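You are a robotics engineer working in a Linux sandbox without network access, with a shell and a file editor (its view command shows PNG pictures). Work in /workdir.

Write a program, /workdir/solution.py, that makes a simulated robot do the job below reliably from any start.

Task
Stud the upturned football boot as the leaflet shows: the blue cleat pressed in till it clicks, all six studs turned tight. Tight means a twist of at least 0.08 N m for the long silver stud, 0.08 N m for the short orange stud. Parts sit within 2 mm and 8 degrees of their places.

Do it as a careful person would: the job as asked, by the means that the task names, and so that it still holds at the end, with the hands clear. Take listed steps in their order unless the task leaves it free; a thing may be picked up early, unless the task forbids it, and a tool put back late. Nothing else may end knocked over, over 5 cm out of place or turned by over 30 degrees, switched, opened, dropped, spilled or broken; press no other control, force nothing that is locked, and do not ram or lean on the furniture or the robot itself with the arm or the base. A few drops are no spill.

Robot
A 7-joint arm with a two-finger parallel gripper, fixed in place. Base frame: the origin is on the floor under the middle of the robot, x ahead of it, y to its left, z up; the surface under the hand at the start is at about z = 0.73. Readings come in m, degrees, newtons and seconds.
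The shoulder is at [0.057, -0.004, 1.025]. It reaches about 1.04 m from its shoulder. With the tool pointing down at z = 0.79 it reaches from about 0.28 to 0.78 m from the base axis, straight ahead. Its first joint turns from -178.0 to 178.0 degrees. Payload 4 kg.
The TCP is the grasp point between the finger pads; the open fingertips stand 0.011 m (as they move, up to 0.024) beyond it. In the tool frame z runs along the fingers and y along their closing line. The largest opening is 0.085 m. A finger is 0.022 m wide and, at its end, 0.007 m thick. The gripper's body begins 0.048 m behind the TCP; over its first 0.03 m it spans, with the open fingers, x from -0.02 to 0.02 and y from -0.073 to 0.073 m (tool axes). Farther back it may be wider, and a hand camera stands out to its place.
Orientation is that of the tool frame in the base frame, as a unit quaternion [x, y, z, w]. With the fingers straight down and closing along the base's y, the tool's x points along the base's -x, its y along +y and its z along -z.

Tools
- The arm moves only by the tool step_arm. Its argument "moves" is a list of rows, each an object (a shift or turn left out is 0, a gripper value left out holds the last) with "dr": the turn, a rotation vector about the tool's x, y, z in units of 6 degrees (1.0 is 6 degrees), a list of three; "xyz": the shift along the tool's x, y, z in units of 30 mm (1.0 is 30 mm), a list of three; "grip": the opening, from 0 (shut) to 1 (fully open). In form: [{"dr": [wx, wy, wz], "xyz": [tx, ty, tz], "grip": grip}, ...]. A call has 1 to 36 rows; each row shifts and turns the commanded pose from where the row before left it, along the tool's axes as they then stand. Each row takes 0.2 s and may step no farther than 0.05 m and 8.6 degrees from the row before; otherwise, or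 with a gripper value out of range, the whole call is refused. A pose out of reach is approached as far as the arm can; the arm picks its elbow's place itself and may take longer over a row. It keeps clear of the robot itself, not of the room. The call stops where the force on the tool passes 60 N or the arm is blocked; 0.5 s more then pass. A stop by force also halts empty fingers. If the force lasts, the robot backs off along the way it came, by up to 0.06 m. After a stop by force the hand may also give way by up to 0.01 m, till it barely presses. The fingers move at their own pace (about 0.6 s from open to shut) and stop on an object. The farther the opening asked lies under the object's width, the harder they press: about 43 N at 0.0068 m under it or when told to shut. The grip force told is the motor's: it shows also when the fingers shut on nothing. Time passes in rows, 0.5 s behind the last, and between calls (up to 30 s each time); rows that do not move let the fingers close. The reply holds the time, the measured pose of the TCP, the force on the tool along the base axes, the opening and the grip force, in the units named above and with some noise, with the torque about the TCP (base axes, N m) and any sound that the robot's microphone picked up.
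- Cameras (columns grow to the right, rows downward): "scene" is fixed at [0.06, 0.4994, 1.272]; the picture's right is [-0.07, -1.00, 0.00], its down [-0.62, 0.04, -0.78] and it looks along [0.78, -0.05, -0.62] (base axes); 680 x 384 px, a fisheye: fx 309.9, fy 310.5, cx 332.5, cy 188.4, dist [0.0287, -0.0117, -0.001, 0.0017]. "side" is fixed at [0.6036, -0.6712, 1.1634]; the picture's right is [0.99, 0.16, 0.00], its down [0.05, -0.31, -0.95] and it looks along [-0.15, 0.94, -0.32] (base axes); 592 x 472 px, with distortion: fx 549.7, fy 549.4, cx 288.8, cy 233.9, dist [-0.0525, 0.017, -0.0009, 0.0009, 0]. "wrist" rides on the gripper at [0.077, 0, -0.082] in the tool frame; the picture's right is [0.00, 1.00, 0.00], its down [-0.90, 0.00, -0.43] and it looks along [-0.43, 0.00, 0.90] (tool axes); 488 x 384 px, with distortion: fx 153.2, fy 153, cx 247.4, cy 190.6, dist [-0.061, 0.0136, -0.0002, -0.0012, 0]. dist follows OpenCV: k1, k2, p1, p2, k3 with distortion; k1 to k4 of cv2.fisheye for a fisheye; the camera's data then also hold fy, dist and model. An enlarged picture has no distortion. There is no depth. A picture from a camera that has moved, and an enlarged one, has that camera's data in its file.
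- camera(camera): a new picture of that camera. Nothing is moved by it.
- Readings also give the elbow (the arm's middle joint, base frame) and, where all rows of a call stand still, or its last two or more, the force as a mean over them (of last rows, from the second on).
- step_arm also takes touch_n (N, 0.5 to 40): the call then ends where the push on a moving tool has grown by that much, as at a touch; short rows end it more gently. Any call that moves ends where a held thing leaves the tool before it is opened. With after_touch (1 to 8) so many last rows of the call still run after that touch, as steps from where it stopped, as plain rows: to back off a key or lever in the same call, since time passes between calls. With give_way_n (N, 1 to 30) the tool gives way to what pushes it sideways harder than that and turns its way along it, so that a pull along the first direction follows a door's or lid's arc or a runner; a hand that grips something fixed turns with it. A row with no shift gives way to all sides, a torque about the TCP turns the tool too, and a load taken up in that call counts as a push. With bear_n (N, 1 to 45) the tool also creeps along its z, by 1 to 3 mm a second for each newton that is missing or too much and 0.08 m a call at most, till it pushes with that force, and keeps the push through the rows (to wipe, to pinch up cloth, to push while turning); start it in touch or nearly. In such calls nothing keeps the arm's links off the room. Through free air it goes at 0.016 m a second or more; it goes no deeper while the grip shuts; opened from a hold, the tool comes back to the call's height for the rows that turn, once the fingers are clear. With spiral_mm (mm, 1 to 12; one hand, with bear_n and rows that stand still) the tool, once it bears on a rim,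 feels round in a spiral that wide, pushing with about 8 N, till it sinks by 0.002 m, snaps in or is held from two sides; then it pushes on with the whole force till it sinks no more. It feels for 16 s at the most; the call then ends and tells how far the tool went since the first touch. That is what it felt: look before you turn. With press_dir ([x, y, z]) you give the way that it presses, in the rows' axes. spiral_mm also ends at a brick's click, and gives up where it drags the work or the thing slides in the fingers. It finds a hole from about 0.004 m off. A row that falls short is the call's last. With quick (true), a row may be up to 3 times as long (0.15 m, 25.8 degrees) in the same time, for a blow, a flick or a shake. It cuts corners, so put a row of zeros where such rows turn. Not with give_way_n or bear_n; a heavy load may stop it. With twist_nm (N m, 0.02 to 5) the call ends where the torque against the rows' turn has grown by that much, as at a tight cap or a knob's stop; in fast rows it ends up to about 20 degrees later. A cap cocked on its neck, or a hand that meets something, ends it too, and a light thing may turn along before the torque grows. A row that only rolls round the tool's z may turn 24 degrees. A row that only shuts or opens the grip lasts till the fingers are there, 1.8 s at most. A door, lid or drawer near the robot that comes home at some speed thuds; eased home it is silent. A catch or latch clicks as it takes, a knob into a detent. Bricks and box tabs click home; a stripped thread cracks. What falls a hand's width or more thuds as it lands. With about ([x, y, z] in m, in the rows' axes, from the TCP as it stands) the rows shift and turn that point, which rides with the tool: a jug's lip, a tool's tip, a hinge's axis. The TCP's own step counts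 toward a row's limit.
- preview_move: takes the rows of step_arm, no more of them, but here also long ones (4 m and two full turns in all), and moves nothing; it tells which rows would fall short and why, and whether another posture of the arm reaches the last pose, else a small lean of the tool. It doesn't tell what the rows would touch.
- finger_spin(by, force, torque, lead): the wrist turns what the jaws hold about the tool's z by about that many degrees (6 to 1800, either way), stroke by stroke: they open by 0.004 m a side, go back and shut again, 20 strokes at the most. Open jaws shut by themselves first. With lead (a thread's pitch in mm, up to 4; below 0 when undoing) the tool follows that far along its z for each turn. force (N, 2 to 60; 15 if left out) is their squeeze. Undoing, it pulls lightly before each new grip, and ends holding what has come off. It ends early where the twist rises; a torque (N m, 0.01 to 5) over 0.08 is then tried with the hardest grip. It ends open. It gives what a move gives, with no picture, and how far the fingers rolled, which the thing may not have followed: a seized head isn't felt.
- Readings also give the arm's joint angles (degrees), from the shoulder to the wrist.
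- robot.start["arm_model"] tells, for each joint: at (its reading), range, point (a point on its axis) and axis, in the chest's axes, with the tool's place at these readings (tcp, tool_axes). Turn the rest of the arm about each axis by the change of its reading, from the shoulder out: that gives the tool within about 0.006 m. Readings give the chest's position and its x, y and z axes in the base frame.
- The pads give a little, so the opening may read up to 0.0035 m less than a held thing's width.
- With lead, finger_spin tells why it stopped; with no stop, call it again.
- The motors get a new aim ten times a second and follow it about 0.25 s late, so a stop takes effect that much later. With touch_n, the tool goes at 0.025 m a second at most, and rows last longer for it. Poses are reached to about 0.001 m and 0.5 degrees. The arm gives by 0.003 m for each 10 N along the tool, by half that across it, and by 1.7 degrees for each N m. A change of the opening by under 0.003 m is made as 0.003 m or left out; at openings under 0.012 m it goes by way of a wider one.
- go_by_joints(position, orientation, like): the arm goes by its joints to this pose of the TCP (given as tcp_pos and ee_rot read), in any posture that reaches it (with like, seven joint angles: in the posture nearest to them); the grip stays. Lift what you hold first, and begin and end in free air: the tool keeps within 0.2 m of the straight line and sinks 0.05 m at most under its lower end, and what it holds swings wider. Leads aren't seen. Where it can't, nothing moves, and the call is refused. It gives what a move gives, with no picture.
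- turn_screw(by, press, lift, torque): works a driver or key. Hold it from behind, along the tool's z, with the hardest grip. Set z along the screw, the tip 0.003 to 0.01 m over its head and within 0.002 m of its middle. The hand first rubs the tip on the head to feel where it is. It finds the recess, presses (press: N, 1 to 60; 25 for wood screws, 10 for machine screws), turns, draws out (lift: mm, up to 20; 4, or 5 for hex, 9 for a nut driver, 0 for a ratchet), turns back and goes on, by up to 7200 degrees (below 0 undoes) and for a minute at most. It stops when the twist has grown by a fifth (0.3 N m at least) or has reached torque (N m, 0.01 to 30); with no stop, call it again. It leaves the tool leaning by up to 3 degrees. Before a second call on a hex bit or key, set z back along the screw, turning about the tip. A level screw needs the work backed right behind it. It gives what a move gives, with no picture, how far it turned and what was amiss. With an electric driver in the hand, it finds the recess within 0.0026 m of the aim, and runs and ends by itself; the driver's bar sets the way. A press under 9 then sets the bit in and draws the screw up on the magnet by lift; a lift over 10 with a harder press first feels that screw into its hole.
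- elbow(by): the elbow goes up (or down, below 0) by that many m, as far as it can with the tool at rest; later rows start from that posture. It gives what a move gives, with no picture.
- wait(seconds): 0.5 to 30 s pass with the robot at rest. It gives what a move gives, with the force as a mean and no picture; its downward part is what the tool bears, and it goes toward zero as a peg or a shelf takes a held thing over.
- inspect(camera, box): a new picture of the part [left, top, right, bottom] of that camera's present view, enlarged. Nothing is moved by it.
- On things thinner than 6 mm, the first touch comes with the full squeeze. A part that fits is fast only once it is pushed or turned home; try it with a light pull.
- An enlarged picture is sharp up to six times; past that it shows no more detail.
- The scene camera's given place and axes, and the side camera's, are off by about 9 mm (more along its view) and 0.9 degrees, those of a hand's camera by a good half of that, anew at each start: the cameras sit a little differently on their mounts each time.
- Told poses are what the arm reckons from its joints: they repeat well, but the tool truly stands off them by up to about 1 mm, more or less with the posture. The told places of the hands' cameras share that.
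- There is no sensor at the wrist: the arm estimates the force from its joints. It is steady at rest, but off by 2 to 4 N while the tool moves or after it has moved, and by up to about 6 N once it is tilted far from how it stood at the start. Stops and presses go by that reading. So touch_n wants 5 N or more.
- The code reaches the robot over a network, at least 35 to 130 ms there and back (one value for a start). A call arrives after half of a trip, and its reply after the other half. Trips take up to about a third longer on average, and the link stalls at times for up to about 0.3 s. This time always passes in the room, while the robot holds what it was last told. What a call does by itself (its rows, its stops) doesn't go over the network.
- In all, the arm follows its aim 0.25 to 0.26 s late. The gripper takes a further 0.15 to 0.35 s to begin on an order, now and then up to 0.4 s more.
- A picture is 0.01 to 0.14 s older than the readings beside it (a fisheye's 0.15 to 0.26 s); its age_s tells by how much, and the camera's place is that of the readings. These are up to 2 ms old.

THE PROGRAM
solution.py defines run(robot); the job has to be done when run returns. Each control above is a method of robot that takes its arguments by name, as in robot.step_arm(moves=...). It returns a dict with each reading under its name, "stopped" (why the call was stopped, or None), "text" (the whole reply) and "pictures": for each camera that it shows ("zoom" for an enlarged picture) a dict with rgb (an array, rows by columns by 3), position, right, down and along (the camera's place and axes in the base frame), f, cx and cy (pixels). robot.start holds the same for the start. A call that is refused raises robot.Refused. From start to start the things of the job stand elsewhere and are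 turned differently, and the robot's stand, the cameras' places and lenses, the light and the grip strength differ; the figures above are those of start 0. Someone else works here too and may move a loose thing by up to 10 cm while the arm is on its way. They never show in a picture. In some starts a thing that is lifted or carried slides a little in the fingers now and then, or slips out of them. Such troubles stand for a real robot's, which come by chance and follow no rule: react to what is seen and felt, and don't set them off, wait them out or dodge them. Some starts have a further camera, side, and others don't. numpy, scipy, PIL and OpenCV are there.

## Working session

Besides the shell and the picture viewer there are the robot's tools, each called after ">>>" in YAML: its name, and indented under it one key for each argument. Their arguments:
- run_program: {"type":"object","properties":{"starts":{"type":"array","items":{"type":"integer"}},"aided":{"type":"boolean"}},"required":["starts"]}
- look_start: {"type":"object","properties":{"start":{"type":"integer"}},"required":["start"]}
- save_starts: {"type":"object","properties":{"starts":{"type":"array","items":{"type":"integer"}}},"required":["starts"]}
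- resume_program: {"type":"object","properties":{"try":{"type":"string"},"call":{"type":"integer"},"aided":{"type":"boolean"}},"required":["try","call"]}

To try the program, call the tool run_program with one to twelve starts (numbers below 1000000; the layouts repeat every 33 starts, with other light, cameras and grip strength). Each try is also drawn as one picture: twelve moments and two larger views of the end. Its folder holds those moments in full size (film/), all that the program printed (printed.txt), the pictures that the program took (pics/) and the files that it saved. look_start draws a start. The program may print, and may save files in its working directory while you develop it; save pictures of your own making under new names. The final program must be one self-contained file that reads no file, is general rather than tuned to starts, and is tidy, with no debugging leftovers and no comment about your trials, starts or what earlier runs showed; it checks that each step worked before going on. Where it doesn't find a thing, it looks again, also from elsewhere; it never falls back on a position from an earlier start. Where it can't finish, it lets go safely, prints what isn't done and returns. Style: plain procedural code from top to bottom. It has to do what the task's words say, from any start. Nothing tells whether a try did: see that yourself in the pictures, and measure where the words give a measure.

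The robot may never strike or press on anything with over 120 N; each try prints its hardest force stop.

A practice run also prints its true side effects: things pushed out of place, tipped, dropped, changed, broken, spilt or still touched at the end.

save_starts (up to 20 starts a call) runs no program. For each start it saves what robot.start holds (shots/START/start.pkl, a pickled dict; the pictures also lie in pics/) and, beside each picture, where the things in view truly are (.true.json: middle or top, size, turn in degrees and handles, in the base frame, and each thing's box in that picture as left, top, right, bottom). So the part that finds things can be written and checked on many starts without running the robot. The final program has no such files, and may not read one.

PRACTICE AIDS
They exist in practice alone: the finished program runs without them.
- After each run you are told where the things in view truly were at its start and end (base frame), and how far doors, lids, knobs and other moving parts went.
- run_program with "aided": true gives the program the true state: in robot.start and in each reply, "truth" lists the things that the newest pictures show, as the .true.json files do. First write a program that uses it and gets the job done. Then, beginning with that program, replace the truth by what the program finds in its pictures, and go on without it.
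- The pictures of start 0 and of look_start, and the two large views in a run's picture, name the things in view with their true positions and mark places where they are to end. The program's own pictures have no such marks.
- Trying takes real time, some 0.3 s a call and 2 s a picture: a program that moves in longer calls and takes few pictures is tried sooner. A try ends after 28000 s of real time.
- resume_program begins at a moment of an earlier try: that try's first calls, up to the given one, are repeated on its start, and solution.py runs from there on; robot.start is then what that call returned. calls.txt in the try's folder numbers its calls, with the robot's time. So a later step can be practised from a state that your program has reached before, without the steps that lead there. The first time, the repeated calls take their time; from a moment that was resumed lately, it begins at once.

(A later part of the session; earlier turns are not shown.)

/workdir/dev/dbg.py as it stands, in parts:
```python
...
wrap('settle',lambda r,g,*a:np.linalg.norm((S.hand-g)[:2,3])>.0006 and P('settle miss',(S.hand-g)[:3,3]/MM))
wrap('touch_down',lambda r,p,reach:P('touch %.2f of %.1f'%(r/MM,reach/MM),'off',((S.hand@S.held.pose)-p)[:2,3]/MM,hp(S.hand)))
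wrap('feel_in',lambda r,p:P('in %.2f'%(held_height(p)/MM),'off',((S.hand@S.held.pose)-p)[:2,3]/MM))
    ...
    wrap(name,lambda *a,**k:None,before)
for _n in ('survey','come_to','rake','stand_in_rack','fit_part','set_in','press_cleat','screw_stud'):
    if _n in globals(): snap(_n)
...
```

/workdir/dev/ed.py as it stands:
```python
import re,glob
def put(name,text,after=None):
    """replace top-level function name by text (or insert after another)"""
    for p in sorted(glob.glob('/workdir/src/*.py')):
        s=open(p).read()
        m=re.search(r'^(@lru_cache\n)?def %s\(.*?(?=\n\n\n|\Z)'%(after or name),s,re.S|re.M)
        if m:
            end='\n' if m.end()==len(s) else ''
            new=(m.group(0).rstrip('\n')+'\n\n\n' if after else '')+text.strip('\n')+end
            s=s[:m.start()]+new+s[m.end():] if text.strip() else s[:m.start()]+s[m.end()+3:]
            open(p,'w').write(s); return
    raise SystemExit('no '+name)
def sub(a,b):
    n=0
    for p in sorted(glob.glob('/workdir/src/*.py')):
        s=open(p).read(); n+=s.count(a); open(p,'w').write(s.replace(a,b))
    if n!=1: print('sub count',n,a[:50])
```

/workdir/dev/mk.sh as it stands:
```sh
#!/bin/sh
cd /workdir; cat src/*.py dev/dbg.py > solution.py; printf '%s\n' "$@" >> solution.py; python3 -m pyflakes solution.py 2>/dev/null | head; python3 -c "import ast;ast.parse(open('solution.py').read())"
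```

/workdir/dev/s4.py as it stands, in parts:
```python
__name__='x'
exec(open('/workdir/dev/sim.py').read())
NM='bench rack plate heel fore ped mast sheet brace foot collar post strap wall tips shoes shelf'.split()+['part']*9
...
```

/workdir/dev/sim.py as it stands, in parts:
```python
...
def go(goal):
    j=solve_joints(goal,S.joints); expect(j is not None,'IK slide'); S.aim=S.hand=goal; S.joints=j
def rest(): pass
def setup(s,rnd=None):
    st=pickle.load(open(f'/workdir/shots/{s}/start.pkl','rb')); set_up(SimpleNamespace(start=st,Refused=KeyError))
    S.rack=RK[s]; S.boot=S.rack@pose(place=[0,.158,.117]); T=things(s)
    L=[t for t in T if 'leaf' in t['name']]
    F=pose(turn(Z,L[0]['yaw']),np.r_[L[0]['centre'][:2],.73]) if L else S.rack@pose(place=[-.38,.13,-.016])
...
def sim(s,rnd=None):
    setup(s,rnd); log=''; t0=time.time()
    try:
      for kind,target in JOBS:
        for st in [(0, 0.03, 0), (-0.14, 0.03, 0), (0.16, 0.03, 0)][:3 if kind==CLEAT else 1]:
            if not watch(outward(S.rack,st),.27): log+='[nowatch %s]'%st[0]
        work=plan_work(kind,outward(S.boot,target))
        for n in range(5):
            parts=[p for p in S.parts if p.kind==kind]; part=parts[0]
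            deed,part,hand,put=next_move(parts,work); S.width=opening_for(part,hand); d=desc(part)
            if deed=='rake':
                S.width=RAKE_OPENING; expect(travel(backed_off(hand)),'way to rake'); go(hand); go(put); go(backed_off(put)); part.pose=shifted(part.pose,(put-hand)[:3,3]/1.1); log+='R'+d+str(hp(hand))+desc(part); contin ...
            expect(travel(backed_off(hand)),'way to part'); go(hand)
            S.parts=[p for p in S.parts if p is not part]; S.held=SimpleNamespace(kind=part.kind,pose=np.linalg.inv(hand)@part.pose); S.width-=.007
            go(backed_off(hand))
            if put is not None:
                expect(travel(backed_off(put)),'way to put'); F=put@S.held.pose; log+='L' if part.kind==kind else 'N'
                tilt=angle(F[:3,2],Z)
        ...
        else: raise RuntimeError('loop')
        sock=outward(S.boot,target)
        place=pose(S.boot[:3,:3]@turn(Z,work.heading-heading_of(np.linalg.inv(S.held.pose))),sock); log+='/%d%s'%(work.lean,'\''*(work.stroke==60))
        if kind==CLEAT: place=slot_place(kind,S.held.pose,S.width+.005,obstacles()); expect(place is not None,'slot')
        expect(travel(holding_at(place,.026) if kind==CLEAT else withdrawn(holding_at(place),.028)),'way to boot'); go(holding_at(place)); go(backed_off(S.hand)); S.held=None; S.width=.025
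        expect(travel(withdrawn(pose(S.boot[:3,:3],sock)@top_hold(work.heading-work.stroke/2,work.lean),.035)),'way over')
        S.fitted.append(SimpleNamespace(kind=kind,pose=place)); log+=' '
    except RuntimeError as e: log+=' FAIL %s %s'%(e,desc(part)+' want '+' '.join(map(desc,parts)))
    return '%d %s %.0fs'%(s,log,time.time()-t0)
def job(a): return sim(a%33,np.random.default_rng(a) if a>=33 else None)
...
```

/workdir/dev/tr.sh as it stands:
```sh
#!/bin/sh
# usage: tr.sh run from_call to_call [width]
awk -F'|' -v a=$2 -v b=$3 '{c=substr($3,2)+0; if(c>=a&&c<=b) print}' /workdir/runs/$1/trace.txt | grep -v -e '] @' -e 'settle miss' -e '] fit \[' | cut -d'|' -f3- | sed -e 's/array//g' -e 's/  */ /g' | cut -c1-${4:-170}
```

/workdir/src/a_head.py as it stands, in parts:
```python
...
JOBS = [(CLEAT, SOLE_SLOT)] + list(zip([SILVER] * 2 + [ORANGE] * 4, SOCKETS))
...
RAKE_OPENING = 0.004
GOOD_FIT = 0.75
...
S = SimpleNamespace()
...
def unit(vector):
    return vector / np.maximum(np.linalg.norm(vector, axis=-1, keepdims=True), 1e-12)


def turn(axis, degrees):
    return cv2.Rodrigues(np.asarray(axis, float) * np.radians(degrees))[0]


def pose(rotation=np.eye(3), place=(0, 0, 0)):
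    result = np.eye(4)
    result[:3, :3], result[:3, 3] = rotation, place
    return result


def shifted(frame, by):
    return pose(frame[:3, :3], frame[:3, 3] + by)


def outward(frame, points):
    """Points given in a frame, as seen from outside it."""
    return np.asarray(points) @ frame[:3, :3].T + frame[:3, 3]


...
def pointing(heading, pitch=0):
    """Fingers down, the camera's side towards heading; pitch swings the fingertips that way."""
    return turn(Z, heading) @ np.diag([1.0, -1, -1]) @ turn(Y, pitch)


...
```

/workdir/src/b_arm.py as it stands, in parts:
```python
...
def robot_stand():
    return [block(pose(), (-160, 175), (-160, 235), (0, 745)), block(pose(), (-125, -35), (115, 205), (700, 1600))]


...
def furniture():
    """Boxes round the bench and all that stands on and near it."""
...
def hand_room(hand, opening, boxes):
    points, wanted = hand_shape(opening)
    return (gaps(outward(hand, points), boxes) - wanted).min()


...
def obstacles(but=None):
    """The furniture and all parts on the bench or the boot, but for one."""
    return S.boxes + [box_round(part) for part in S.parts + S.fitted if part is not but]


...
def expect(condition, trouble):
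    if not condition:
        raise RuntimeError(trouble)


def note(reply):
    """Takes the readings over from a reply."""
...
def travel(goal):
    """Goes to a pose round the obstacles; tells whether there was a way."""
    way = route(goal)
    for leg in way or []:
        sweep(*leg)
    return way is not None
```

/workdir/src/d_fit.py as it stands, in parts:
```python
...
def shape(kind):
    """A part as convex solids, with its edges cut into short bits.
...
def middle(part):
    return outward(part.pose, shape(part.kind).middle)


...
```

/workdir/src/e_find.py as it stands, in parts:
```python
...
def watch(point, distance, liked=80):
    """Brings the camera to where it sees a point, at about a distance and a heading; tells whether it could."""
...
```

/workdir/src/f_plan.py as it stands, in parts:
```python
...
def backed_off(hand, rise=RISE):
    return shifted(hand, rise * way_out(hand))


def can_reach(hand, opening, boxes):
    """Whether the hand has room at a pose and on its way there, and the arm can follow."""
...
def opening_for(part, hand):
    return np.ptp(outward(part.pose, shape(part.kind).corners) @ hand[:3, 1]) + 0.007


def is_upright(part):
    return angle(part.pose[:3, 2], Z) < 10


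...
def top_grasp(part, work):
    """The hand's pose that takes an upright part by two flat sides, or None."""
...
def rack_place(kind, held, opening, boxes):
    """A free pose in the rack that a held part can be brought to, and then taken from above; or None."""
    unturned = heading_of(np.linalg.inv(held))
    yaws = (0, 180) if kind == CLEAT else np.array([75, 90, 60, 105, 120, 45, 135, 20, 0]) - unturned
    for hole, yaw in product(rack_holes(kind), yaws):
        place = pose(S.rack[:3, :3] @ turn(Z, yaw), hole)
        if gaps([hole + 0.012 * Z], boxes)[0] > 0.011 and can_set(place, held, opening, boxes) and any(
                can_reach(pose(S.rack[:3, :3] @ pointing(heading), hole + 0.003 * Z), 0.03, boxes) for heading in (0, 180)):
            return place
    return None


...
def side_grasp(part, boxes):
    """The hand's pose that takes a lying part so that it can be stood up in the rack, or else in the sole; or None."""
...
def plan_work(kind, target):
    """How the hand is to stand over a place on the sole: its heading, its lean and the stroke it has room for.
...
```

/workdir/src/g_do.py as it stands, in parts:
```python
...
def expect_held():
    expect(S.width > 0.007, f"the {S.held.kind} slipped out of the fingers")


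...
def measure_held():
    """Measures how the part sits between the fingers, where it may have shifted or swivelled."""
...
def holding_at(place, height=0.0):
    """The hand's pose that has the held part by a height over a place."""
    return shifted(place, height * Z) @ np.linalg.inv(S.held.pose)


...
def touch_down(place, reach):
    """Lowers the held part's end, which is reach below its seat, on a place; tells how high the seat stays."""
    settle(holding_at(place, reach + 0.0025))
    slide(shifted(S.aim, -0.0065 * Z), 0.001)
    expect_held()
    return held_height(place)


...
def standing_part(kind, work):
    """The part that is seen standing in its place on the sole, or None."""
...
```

```bash
cd /workdir && cat > /tmp/e9.py <<'EOF'
import sys; sys.path.insert(0,'/workdir/dev')
from ed import put,sub
sub('''        opening, held_high = opening_for(part, hand), np.linalg.inv(hand) @ part.pose @ pose(place=0.0012 * Z)
        if can_reach(hand, opening, boxes) and place_for(part.kind, held_high, opening, boxes) is not None:
''','''        opening, held = opening_for(part, hand), np.linalg.inv(hand) @ part.pose
        if can_reach(hand, opening, boxes) and place_for(part.kind, held, opening, grown) is not None:
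''')
sub('''    options = []
    for roll, lean, depth, higher in holds:''','''    options, grown = [], [(frame, half + 0.0012, rounding) for frame, half, rounding in boxes]
    for roll, lean, depth, higher in holds:''')
sub("    best = 0.5 if S.leaflet is None else 0.7\n","    best, found = 0.55, S.leaflet\n")
sub('''            best, S.leaflet = scores.max(), pose(rotation, places[scores.argmax()])
''','''            best, found = scores.max(), pose(rotation, places[scores.argmax()])
    if S.leaflet is None or np.linalg.norm((found - S.leaflet)[:3, 3]) > 0.008:
        S.leaflet = found
''')
put('shift_leaflet','''
def shift_leaflet():
    """Slides the leaflet a little off the boot, once at most; tells whether that has made room."""
    if S.leaflet is None or S.leaflet_shifted:
        return False
    before, away = S.leaflet, -S.leaflet[:3, 0]
    hands = [pose(S.rack[:3, :3] @ pointing(heading, pitch), outward(before, [0.026, 0.012, height]))
             for height, heading, pitch in product((0.05, 0.08, 0.03), (90, 75, 105), (30, 40, 50))]
    hand = next((hand for hand in hands if can_reach(hand, RAKE_OPENING, obstacles())), None)
    grip(RAKE_OPENING)
    if hand is None or not travel(backed_off(hand)):
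        return False
    S.leaflet_shifted = True
    come_down(hand)
    slide(shifted(hand, 0.04 * away), 0.003, touch_n=15)
    slide(hand)
    slide(backed_off(hand))
    watch(outward(S.rack, [0, 0.07, 0]), 0.36)
    find_leaflet()
    return S.leaflet is not before
''',after='rake')
put('next_move','''
def next_move(parts, work):
    """What to do next to get one of some parts: a deed, the part for it, and the hand's first and last pose; or None."""
    for part in sorted(parts, key=lambda part: not is_upright(part)):
        hand = top_grasp(part, work) if is_upright(part) else side_grasp(part, obstacles(part))
        if hand is not None:
            return "take", part, hand, None
    neighbours = [other for other in S.parts if other.kind != parts[0].kind
                  and any(np.linalg.norm(middle(other) - middle(part)) < 0.08 for part in parts)]
    for group, (deed, plan) in product((parts, neighbours), (("relay", relaying), ("rake", raking))):
        for part in group:
            poses = plan(part)
            if poses is not None:
                return (deed, part, *poses)
    return None
''')
sub('''        deed, part, first, last = next_move(parts, work)
''','''        move = next_move(parts, work) or shift_leaflet() and next_move(parts, work)
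        expect(move, f"the hand cannot get at a {kind}")
        deed, part, first, last = move
''')
sub('''    raise RuntimeError(f"there is no room for the hand over the place of the {kind}")''','''    return None''')
sub("its heading, its lean and the stroke it has room for.","its heading, its lean and the stroke it has room for; or None.")
sub('''    work = plan_work(kind, outward(S.boot, target))
''','''    seat = outward(S.boot, target)
    work = plan_work(kind, seat) or shift_leaflet() and plan_work(kind, seat)
    expect(work, f"there is no room for the hand over the place of the {kind}")
''')
sub("work.turned, work.seat = None, outward(S.boot, target)","work.turned, work.seat = None, seat")
sub("    S.boxes, S.leaflet, S.setbacks, S.chance = robot_stand(), None, 0, np.random.default_rng(0)","    S.boxes, S.leaflet, S.leaflet_shifted, S.setbacks, S.chance = robot_stand(), None, False, 0, np.random.default_rng(0)")
sub("for lean in (0, 10, 15, 20, 25, 30, 35, 40):","for lean in (0, 10, 15, 20, 25, 30, 35):")
put('find_mouth','''
def find_mouth(place):
    """Sets the held stud's thread into a socket's mouth, where it stands lower than on the sole beside it."""
    reach, beside = 0.006, 0.009 * unit((S.boot[:3, 3] - place[:3, 3]) @ S.boot[:3, 1] * S.boot[:3, 1])
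    rings = [radius * turn(Z, 360 * step / count) @ X for radius, count in ((0.0012, 6), (0.0024, 12)) for step in range(count)]
    for offsets in [[0 * X], [0 * X]] + [rings[k:k + 3] for k in range(0, len(rings), 3)]:
        level = touch_down(shifted(place, beside), reach) - reach
        for offset in offsets:
            slide(shifted(S.aim, 0.0065 * Z))
            if touch_down(shifted(place, offset + level * Z), reach) < reach - 0.00055:
                return
        slide(shifted(S.aim, 0.0065 * Z))
        S.held.pose = S.held.pose @ pose(place=-level * Z)
    raise RuntimeError(f"the {S.held.kind} did not find its socket")
''')
EOF
python3 /tmp/e9.py
python3 - <<'EOF'
s=open('/workdir/dev/sim.py').read()
s=s.replace("deed,part,hand,put=next_move(parts,work);","move=next_move(parts,work) or shift_leaflet() and next_move(parts,work); expect(move,'no move'); deed,part,hand,put=move;")
s=s.replace("work=plan_work(kind,outward(S.boot,target))","work=plan_work(kind,outward(S.boot,target)) or shift_leaflet() and plan_work(kind,outward(S.boot,target)); expect(work,'no work')")
s=s.replace("def rest(): pass","""def rest(): pass
def grip(w): S.width=w
def slide(g,*a,**k): go(g)
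def come_down(g): go(g)
def find_leaflet(): S.leaflet=pose(turn(Z,-3)@S.leaflet[:3,:3],outward(S.leaflet,[-.027,0,0])); S.boxes=furniture()""")
s=s.replace("return '%d %s %.0fs'%(s,log,","return '%d %s %.0fs'%(s,log+' SHIFTED'*S.leaflet_shifted,")
open('/workdir/dev/sim.py','w').write(s)
EOF
time OMP_NUM_THREADS=1 timeout 570 python3 dev/sim.py "[24,14,5,9]" | cut -c1-260; sh dev/tr.sh 019_start1 240 340 150 | grep -e touch -e held -e sole| head -40;  sh dev/tr.sh 019_start6 0 3000 150 | grep -A2 -e 'sole miss'
```

```text
14 S/15 LLLLL FAIL loop s(-35,43)t90b-79 want s(-35,43)t90b-79 s(100,-39)t90b-6 SHIFTED 175s
24 LS/10 LLLLL FAIL loop s(-90,44)t90b-80 want s(-90,44)t90b-80 s(-3,-42)t90b-73 195s
5 LLS/10 LLLLL FAIL loop s(180,38)t90b-80 want s(180,38)t90b-80 s(52,-33)t90b123 172s
9 S/0 LLLLL FAIL loop s(75,44)t90b-80 want s(75,44)t90b-80 s(-14,40)t90b-103 161s
c245|v87] touch 6.90 of 6.0 off [0.01 0.24] (20, 0, 0)
c253|v87] touch 7.11 of 6.0 off [-0.72 1.23] (20, -1, 0)
c261|v87] touch 6.82 of 6.0 off [-1.65 1.07] (21, -2, 0)
c269|v87] touch 6.83 of 6.0 off [ 1.14 -1.7 ] (21, -2, 1)
c277|v87] touch 8.00 of 6.0 off [1.58 0.55] (20, 0, 0)
c285|v87] touch 7.90 of 6.0 off [0.06 0.07] (20, 0, 0)
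c289|v87] touch 7.90 of 6.0 off [ 0.26 -0.25] (20, 0, 0)
c297|v87] touch 7.90 of 6.0 off [0.76 0.07] (20, 0, 0)
c303|v87] touch 7.90 of 6.0 off [ 0.94 -0.15] (20, 0, 0)
c306|v87] touch 7.60 of 6.0 off [0.56 0.45] (20, 0, 0)
c311|v87] touch 7.80 of 6.0 off [0.74 0.25] (20, 0, 0)
c317|v87] touch 8.00 of 6.0 off [0.53 0.17] (20, 0, 0)
c321|v87] touch 7.90 of 6.0 off [0.26 0.25] (20, 0, 0)
c329|v87] touch 11.40 of 6.0 off [0.8 0.36] (20, 0, 0)
c337|v87] touch 11.50 of 6.0 off [ 0.58 -0.06] (20, 0, -1)
c112|v45] sole misses [[-0.06, 0.06], [-0.36, -0.17]]
c118|v45] touch 2.88 of 7.0 off [-0.23 0.36] (0, 0, 0)
c119|v45] in 1.48 off [-0.01 0.61]
--
c246|v86] sole misses [[0.11, 0.25]]
c247|v86] > stops so far: 1 F [1.8, 1.5, 3.8]
c248|v86] > stops so far: 1 F [1.8, 1.4, 3.7]
--
c590|v106] sole misses [[-0.03, 0.07]]
c591|v106] > stops so far: 1 F [-1.4, -1.2, 3.4]
c592|v106] > stops so far: 1 F [-1.5, 0.7, 10.9]
--
c941|v130] sole misses [[-0.06, 0.22]]
c942|v130] > stops so far: 1 F [0.9, 0.1, 3.1]
c943|v130] > stops so far: 1 F [-1.5, -0.2, 9.3]
--
c1287|v146] sole misses [[-0.1, -0.11]]
c1288|v146] > stops so far: 1 F [0.1, -0.5, 2.7]
c1289|v146] > stops so far: 1 F [0.0, -0.5, 2.8]
--
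c1561|v164] sole misses [[-0.48, -0.01]]
c1562|v164] > stops so far: 1 F [-1.1, 1.4, 1.8]
c1563|v164] > stops so far: 1 F [-0.4, -0.4, 1.2]
--
c1911|v181] sole misses [[-0.37, -0.14]]
c1912|v181] > stops so far: 1 F [-0.7, 0.4, 2.9]
c1913|v181] > stops so far: 1 F [-1.7, 1.2, 1.6]
real	5m56.547s
user	11m38.797s
sys	0m0.152s
```

```bash
cd /workdir && sed -i 's/gaps(\[hole + 0.012 \* Z\], boxes)/gaps([hole + 0.014 * Z], boxes)/' src/f_plan.py; sed -i "s/-e '\] @' /-e '] @' -e '> stops so far: [0-9]* F' /" dev/tr.sh; for r in 019_start1 019_start6; do sh dev/tr.sh $r 0 3000 110 | grep -A4 -e 'sole miss' | grep -e sole -e touch | sed 's/^c[0-9]*|v[0-9]*] //' | tr '\n' ';' | sed 's/sole/\nsole/g'; done; echo; grep -A75 'c237|' runs/019_start1/trace.txt | grep -e settle -e touch| cut -c10-100 | head -30; time OMP_NUM_THREADS=1 timeout 570 python3 dev/sim.py "[24,14,5,9]" | cut -c1-260
```

```text
sole misses [[-0.53, 0.15], [-0.64, 0.09]];touch 3.34 of 7.0 off [0.22 0.03] (0, 0, 0);
sole misses [[-0.23, 0.53]];touch 6.16 of 6.0 off [ 0.52 -0.09] (20, 0, 0);touch 5.40 of 6.0 off [-0.44 -0.05] (20, 0, 0);touch 5.90 of 6.0 off [-0.95 -0.18] (20, 0, 0);touch 5.60 of 6.0 off [-0.55 -1.14] (20, 0, 0);
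sole misses [[-0.26, 0.28]];touch 5.88 of 6.0 off [0.73 0.43] (20, 0, 0);touch 5.10 of 6.0 off [0.05 0.04] (20, 0, 0);
sole misses [[-0.55, 0.6]];touch 6.08 of 6.0 off [0.62 0.33] (60, 0, 0);touch 4.80 of 6.0 off [-0.06 -0.26] (60, 0, 0);
sole misses [[-0.26, 0.07]];touch 5.82 of 6.0 off [0.75 0.08] (-20, 0, 0);touch 5.10 of 6.0 off [-0.28 -0.1 ] (-20, 0, 0);
sole misses [[-0.36, 0.54]];touch 5.76 of 6.0 off [-0.01 -0.19] (60, 0, 0);touch 4.90 of 6.0 off [-0.3 -0.23] (60, 0, 0);
sole misses [[-0.19, 0.15]];touch 5.78 of 6.0 off [0.22 0.04] (20, 0, 0);touch 5.20 of 6.0 off [ 0.41 -0.43] (20, 0, 0);
sole misses [[-0.44, 0.3]];touch 5.56 of 6.0 off [0.29 0.3 ] (60, 0, 0);touch 5.10 of 6.0 off [-0.24 -0.24] (60, 0, 0);
sole misses [[-0.06, 0.06], [-0.36, -0.17]];touch 2.88 of 7.0 off [-0.23 0.36] (0, 0, 0);
sole misses [[0.11, 0.25]];touch 6.38 of 6.0 off [ 0.12 -0.15] (160, 30, 0);touch 5.19 of 6.0 off [0.03 0.33] (160, 30, 0);
sole misses [[-0.03, 0.07]];touch 6.41 of 6.0 off [ 0.47 -0. ] (30, 0, 0);touch 4.80 of 6.0 off [-0.03 0.28] (30, 0, 0);
sole misses [[-0.06, 0.22]];touch 5.89 of 6.0 off [0.59 0.11] (-20, 0, 0);touch 5.30 of 6.0 off [0.24 0.03] (-20, 0, 0);
sole misses [[-0.1, -0.11]];touch 5.90 of 6.0 off [ 0.55 -0.33] (60, 0, 0);touch 5.30 of 6.0 off [0.8 0.5] (60, 0, 0);
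sole misses [[-0.48, -0.01]];touch 6.62 of 6.0 off [0.49 0.41] (20, 0, 0);touch 5.00 of 6.0 off [0.39 0.23] (20, 0, 0);
sole misses [[-0.37, -0.14]];touch 5.92 of 6.0 off [-0.06 0.06] (60, 0, 0);touch 5.00 of 6.0 off [0.14 0.33] (60, 0, 0);
9|c237|v87] touch 6.40 of 6.0 off [ 0.8  -1.35] (20, 0, 0)
7|c245|v87] touch 6.90 of 6.0 off [0.01 0.24] (20, 0, 0)
2|c252|v87] settle miss [-0.95  1.23 -0.1 ]
4|c253|v87] touch 7.11 of 6.0 off [-0.72  1.23] (20, -1, 0)
0|c260|v87] settle miss [-1.99  1.17 -0.09]
2|c261|v87] touch 6.82 of 6.0 off [-1.65  1.07] (21, -2, 0)
8|c268|v87] settle miss [-0.24 -1.21  0.32]
0|c269|v87] touch 6.83 of 6.0 off [ 1.14 -1.7 ] (21, -2, 1)
6|c276|v87] settle miss [0.98 0.7  0.5 ]
8|c277|v87] touch 8.00 of 6.0 off [1.58 0.55] (20, 0, 0)
6|c285|v87] touch 7.90 of 6.0 off [0.06 0.07] (20, 0, 0)
1|c289|v87] touch 7.90 of 6.0 off [ 0.26 -0.25] (20, 0, 0)
9|c297|v87] touch 7.90 of 6.0 off [0.76 0.07] (20, 0, 0)
5|c303|v87] touch 7.90 of 6.0 off [ 0.94 -0.15] (20, 0, 0)
9|c306|v87] touch 7.60 of 6.0 off [0.56 0.45] (20, 0, 0)
4|c311|v87] touch 7.80 of 6.0 off [0.74 0.25] (20, 0, 0)
1|c317|v87] touch 8.00 of 6.0 off [0.53 0.17] (20, 0, 0)
5|c321|v87] touch 7.90 of 6.0 off [0.26 0.25] (20, 0, 0)
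1|c328|v87] settle miss [0.59 0.34 3.  ]
3|c329|v87] touch 11.40 of 6.0 off [0.8  0.36] (20, 0, 0)
9|c336|v87] settle miss [ 0.59 -0.15  3.1 ]
1|c337|v87] touch 11.50 of 6.0 off [ 0.58 -0.06] (20, 0, -1)
3|c384|v105] touch 1.62 of 6.0 off [ 0.24 -0.04] (90, 90, 0)
2|c409|v109] touch 5.88 of 6.0 off [0.73 0.43] (20, 0, 0)
8|c416|v109] settle miss [ 0.06 -0.66 -0.1 ]
0|c417|v109] touch 5.10 of 6.0 off [0.05 0.04] (20, 0, 0)
5|c513|v110] settle miss [ 0.44 -0.6  -0.23]
3|c531|v110] settle miss [-0.49 -0.46  0.06]
7|c617|v110] settle miss [-0.11  0.64 -0.81]
14 S/15 LS/35' LS/0' S/25' S/10' LS/20' LS/15'  SHIFTED 51s
24 LS/10 S/0' LS/0 /25' S/0 LS/20' LS/10'  SHIFTED 57s
9 S/0 S/0' S/0 S/0' S/0 LS/0' LS/0  47s
5 LLS/10 LS/30' LS/0 S/25' LS/0 LS/20' LS/10'  74s
real	2m5.240s
user	3m47.981s
sys	0m0.126s
```

```bash
cd /workdir && cat > /tmp/e10.py <<'EOF'
import sys; sys.path.insert(0,'/workdir/dev')
from ed import put,sub
put('find_mouth','''
def find_mouth(place):
    """Sets the held stud's thread into a socket's mouth, where it stands lower than on the sole beside it."""
    beside = 0.009 * unit((S.boot[:3, 3] - place[:3, 3]) @ S.boot[:3, 1] * S.boot[:3, 1])
    around = [[radius * turn(Z, first + third) @ X for third in (0, 120, 240)]
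              for radius, firsts in ((0.0012, (0, 60)), (0.0024, (30, 90, 0, 60))) for first in firsts]
    for offsets in [[0 * X], [0 * X]] + around:
        lower = touch_down(shifted(place, beside))
        S.held.pose = S.held.pose @ pose(place=-lower * Z)
        for offset in offsets:
            slide(shifted(S.aim, 0.008 * Z))
            if touch_down(shifted(place, offset)) < -0.00045:
                return
        slide(shifted(S.aim, 0.008 * Z))
    raise RuntimeError(f"the {S.held.kind} did not find its socket")
''')
put('held_height','''
def held_height(place):
    """How high the end of the held part's thread or tang is over a place."""
    return (S.hand @ S.held.pose)[2, 3] + shape(S.held.kind).corners[:, 2].min() - place[2, 3]
''')
put('touch_down','''
def touch_down(place):
    """Lowers the held part gently on a place; tells how high its end stays."""
    settle(holding_at(place, 0.003 - shape(S.held.kind).corners[:, 2].min()))
    slide(shifted(S.aim, -0.007 * Z), 0.001)
    expect_held()
    return held_height(place)
''')
put('feel_in','''
def feel_in(place):
    """Sets the held part's thread or tang well into a plain hole."""
    for _ in range(3):
        expect(hand_room(holding_at(place, 0.004), S.width, obstacles()) > -0.001,
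               f"the {S.held.kind} has slid too far in the fingers")
        if touch_down(place) < -0.002:
            slide(holding_at(place, -0.0005), 0.001)
        if held_height(place) > -0.003:
            note(S.robot.step_arm(moves=[{}] * 3, bear_n=8, spiral_mm=4, press_dir=(-S.hand[2, :3]).tolist()))
            S.aim = S.hand
        if held_height(place) < -0.003:
            return
        slide(shifted(S.aim, 0.02 * Z), 0.004)
        measure_held()
    raise RuntimeError(f"the {S.held.kind} did not go into its hole")
''')
put('settle','''
def settle(goal, within=0.0004):
    """Slides to a pose in free air and takes out what the arm misses it by, as long as that helps."""
    slide(goal, 0.008)
    corrected = 0
    for _ in range(5):
        miss = goal[:3, 3] - S.hand[:3, 3]
        corrected += 0.7 * miss
        if np.linalg.norm(miss * [1, 1, 0.5]) < within or np.linalg.norm(corrected) > 0.004:
            break
        S.aim = shifted(S.aim, -0.7 * miss)
        slide(goal)
''')
sub("        if any(part.kind == wanted for part in found) and (thorough or len(found + S.fitted) >= len(JOBS)):","        is_seen = any(part.kind == wanted and part.score > GOOD_FIT for part in found)\n        if is_seen and (thorough or len(found + S.fitted) >= len(JOBS)):")
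sub("                    found.append(part)\n","                    part.score -= 0.2 * sum(np.linalg.norm(middle(part) - place) < 0.008 for place in S.not_there)\n                    found.append(part)\n")
sub('''    expect(seen is not None, f"the {part.kind} is no longer where it was")
''','''    if seen is None:
        S.not_there.append(middle(part))
        raise RuntimeError(f"the {part.kind} is not where it was seen")
''')
sub("    S.robot, S.aim, S.held, S.parts, S.fitted, S.hand_shapes, S.clicked = robot, pose(), None, [], [], {}, False\n","    S.robot, S.aim, S.held, S.hand_shapes, S.clicked = robot, pose(), None, {}, False\n    S.parts, S.fitted, S.not_there = [], [], []\n")
EOF
python3 /tmp/e10.py; sed -i "s/lambda r,p,reach:P('touch %.2f of %.1f'%(r\/MM,reach\/MM)/lambda r,p:P('touch %.2f'%(r\/MM)/" dev/dbg.py; grep -n touch_down dev/dbg.py; sed -i "s/('survey','come_to','rake',/('survey','come_to','rake','shift_leaflet',/" dev/dbg.py
cat >> dev/dbg.py <<'EOF'
def short(full=lambda work:False):
    global screw_stud
    whole=screw_stud
    def screw_stud(kind,work):
        if full(work): return whole(kind,work)
        stud=standing_part(kind,work); expect(stud is not None,'did not stay in socket'); return stud
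EOF
dev/mk.sh "short(lambda work: work.lean>=35)"
```

```text
59:wrap('touch_down',lambda r,p:P('touch %.2f'%(r/MM),'off',((S.hand@S.held.pose)-p)[:2,3]/MM,hp(S.hand)))
```

>>> run_program:
  starts: [24,27,32,14]
  aided: true

```text
start 24: the program ran to its end; ended at 813 s after 513 calls; force stops 3, the hardest at 60 N; side effects: none; picture: runs/022_start24/film.png
truly, at the start (base frame, m): blue centre cleat middle [0.713, -0.02, 0.736], turned 157.0 degrees; long silver stud middle [0.446, 0.151, 0.738], turned -163.0 degrees; long silver stud middle [0.578, -0.023, 0.738], turned -118.0 degrees; short orange stud middle [0.705, -0.086, 0.75], turned 9.0 degrees; short orange stud middle [0.548, 0.142, 0.738], turned -100.0 degrees; short orange stud middle [0.595, 0.136, 0.738], turned -90.0 degrees; short orange stud middle [0.562, 0.177, 0.738], turned -176.0 degrees
truly, at the end (base frame, m): blue centre cleat middle [0.762, 0.078, 0.866], turned 136.0 degrees; long silver stud middle [0.64, 0.17, 0.874], turned 105.0 degrees; long silver stud middle [0.671, 0.201, 0.874], turned -115.0 degrees; short orange stud middle [0.711, -0.093, 0.75], turned 41.0 degrees; short orange stud middle [0.548, 0.142, 0.738], turned -100.0 degrees; short orange stud middle [0.595, 0.136, 0.738], turned -90.0 degrees; short orange stud middle [0.562, 0.177, 0.738], turned -176.0 degrees; boot leaflet middle [0.424, 0.369, 0.863], turned -42.0 degrees
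[530 c314] Setback: the fingers missed the short orange stud.
[560 c341] Setback: the fingers missed the short orange stud.
[594 c366] Setback: the fingers missed the short orange stud.
[626 c387] Setback: the fingers missed the short orange stud.
[675 c418] Setback: the fingers missed the short orange stud.
[722 c450] Setback: the fingers missed the short orange stud.
[757 c477] Setback: the fingers missed the short orange stud.
[804 c507] Setback: the fingers missed the short orange stud.
[813 c513] Not done, still to be fitted: short orange stud, short orange stud, short orange stud, short orange stud.
end t=813 real=1039 calls=513 views=180 fitted=3

start 27: the program ran to its end; ended at 921 s after 588 calls; force stops 0; side effects: none; picture: runs/022_start27/film.png
truly, at the start (base frame, m): blue centre cleat middle [0.09, -0.654, 0.736], turned -125.0 degrees; long silver stud middle [0.391, -0.444, 0.738], turned -57.0 degrees; long silver stud middle [0.491, -0.476, 0.738], turned 137.0 degrees; short orange stud middle [0.377, -0.563, 0.738], turned 73.0 degrees; short orange stud middle [0.297, -0.546, 0.738], turned -168.0 degrees; short orange stud middle [0.338, -0.456, 0.738], turned 74.0 degrees; short orange stud middle [0.33, -0.523, 0.738], turned -41.0 degrees
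truly, at the end (base frame, m): blue centre cleat middle [0.217, -0.644, 0.866], turned 0.0 degrees; long silver stud middle [0.368, -0.666, 0.874], turned 40.0 degrees; long silver stud middle [0.368, -0.624, 0.874], turned 30.0 degrees; short orange stud middle [0.182, -0.665, 0.872], turned -10.0 degrees; short orange stud middle [0.182, -0.618, 0.872], turned -10.0 degrees; short orange stud middle [0.248, -0.675, 0.872], turned 11.0 degrees; short orange stud middle [0.249, -0.617, 0.872], turned 2.0 degrees; black heel tip middle [-0.01, -0.531, 0.745], turned -90.0 degrees; black heel tip middle [-0.01, -0.597, 0.745], turned -90.0 degrees
[921 c588] The cleat is in and all six studs are tight.
end t=921 real=1231 calls=588 views=162 fitted=7

start 32: the program ran to its end; ended at 1200 s after 680 calls; force stops 0; side effects: none; picture: runs/022_start32/film.png
truly, at the start (base frame, m): blue centre cleat middle [0.431, -0.537, 0.736], turned -122.0 degrees; long silver stud middle [0.425, -0.577, 0.738], turned -128.0 degrees; long silver stud middle [0.361, -0.54, 0.738], turned -144.0 degrees; short orange stud middle [0.246, -0.576, 0.738], turned -124.0 degrees; short orange stud middle [0.187, -0.564, 0.738], turned 35.0 degrees; short orange stud middle [0.45, -0.499, 0.738], turned 156.0 degrees; short orange stud middle [0.273, -0.576, 0.738], turned -133.0 degrees; worn heel tip middle [-0.128, -0.543, 0.87], turned -90.0 degrees; black heel tip middle [-0.01, -0.531, 0.745], turned -90.0 degrees
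truly, at the end (base frame, m): blue centre cleat middle [0.217, -0.644, 0.866], turned 0.0 degrees; long silver stud middle [0.368, -0.624, 0.874], turned 30.0 degrees; long silver stud middle [0.368, -0.667, 0.874], turned -10.0 degrees; short orange stud middle [0.182, -0.618, 0.872], turned -10.0 degrees; short orange stud middle [0.248, -0.675, 0.872], turned 10.0 degrees; short orange stud middle [0.248, -0.617, 0.872], turned 0.0 degrees; short orange stud middle [0.182, -0.665, 0.872], turned 171.0 degrees; black heel tip middle [-0.01, -0.531, 0.745], turned -90.0 degrees; black heel tip middle [-0.01, -0.597, 0.745], turned -90.0 degrees; worn heel tip middle [-0.128, -0.543, 0.87], turned -90.0 degrees
[722 c408] Setback: the short orange stud is not where it was seen.
[1200 c680] The cleat is in and all six studs are tight.
end t=1200 real=1577 calls=680 views=194 fitted=7

start 14: the program ran to its end; ended at 1546 s after 591 calls; force stops 0; side effects: none; picture: runs/022_start14/film.png
truly, at the start (base frame, m): blue centre cleat middle [0.615, 0.076, 0.736], turned -124.0 degrees; long silver stud middle [0.556, 0.144, 0.738], turned 14.0 degrees; long silver stud middle [0.651, 0.05, 0.738], turned -51.0 degrees; short orange stud middle [0.719, -0.023, 0.738], turned -133.0 degrees; short orange stud middle [0.468, 0.296, 0.738], turned 97.0 degrees; short orange stud middle [0.702, 0.171, 0.738], turned 60.0 degrees; short orange stud middle [0.733, 0.026, 0.738], turned 155.0 degrees; boot leaflet middle [0.471, 0.509, 0.863], turned -49.0 degrees; yellow sneaker middle [0.149, 0.784, 1.038], turned -135.0 degrees
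truly, at the end (base frame, m): blue centre cleat middle [1.034, 0.134, 0.711], turned -137.0 degrees; long silver stud middle [0.556, 0.144, 0.738], turned 14.0 degrees; long silver stud middle [0.651, 0.05, 0.738], turned -51.0 degrees; short orange stud middle [0.719, -0.023, 0.738], turned -133.0 degrees; short orange stud middle [0.468, 0.296, 0.738], turned 97.0 degrees; short orange stud middle [0.702, 0.171, 0.738], turned 60.0 degrees; short orange stud middle [0.733, 0.026, 0.738], turned 155.0 degrees; worn heel tip middle [0.934, -0.096, 0.87], turned 45.0 degrees; black heel tip middle [0.842, -0.021, 0.745], turned 45.0 degrees; black heel tip middle [0.889, 0.026, 0.745], turned 45.0 degrees; worn heel tip middle [1.007, -0.169, 0.87], turned 45.0 degrees
[99 c70] Setback: the blue cleat sits askew in the fingers.
[181 c112] Setback: the blue cleat sits askew in the fingers.
[251 c142] Setback: the blue cleat is not where it was seen.
[414 c227] Setback: there is no way to the boot.
[614 c299] Setback: the arm was stopped on its way: stopped in row 9: the held thing left the tool; the commanded pose is now the measured one.
[853 c393] Setback: no loose blue cleat was found.
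[1173 c489] Setback: no loose blue cleat was found.
[1519 c585] Setback: no loose blue cleat was found.
[1546 c591] Not done, still to be fitted: blue cleat, long silver stud, long silver stud, short orange stud, short orange stud, short orange stud, short orange stud.
end t=1546 real=2335 calls=591 views=297 fitted=0
```

```bash
cd /workdir && ls && ls src dev && wc -l src/*.py && cat dev/tr.sh && ls -d */ | head -50
```

```text
dev
mont.py
pics
runs
shots
solution.py
src
start0
v
dev:
dbg.py
ed.py
f1.py
f2.py
f3.py
geo.pkl
geo.py
geo2.py
geo3.py
geo4.pkl
geo4.py
h1.py
h2.py
h3.py
kin0.py
l1.py
l2.py
lib0.py
man0.py
mk.sh
o1.py
o2.py
o3.py
off.py
r1.py
r2.py
r3.py
r4.py
racks.pkl
racks.py
rs.py
s2.py
s3.py
s4.py
s5.py
s6.py
s7.py
sim.py
t1.py
t2.py
t3.py
t4.py
t5.py
t6.py
t7.py
t8.py
tr.sh
v1.py

src:
a_head.py
b_arm.py
c_eye.py
d_fit.py
e_find.py
f_plan.py
g_do.py
  115 src/a_head.py
  292 src/b_arm.py
  217 src/c_eye.py
  163 src/d_fit.py
  102 src/e_find.py
  232 src/f_plan.py
  421 src/g_do.py
 1542 total
#!/bin/sh
# usage: tr.sh run from_call to_call [width]
awk -F'|' -v a=$2 -v b=$3 '{c=substr($3,2)+0; if(c>=a&&c<=b) print}' /workdir/runs/$1/trace.txt | grep -v -e '] @' -e '> stops so far: [0-9]* F' -e 'settle miss' -e '] fit \[' | cut -d'|' -f3- | sed -e 's/array//g' -e 's/  */ /g' | cut -c1-${4:-170}
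dev/
pics/
runs/
shots/
src/
start0/
v/
```

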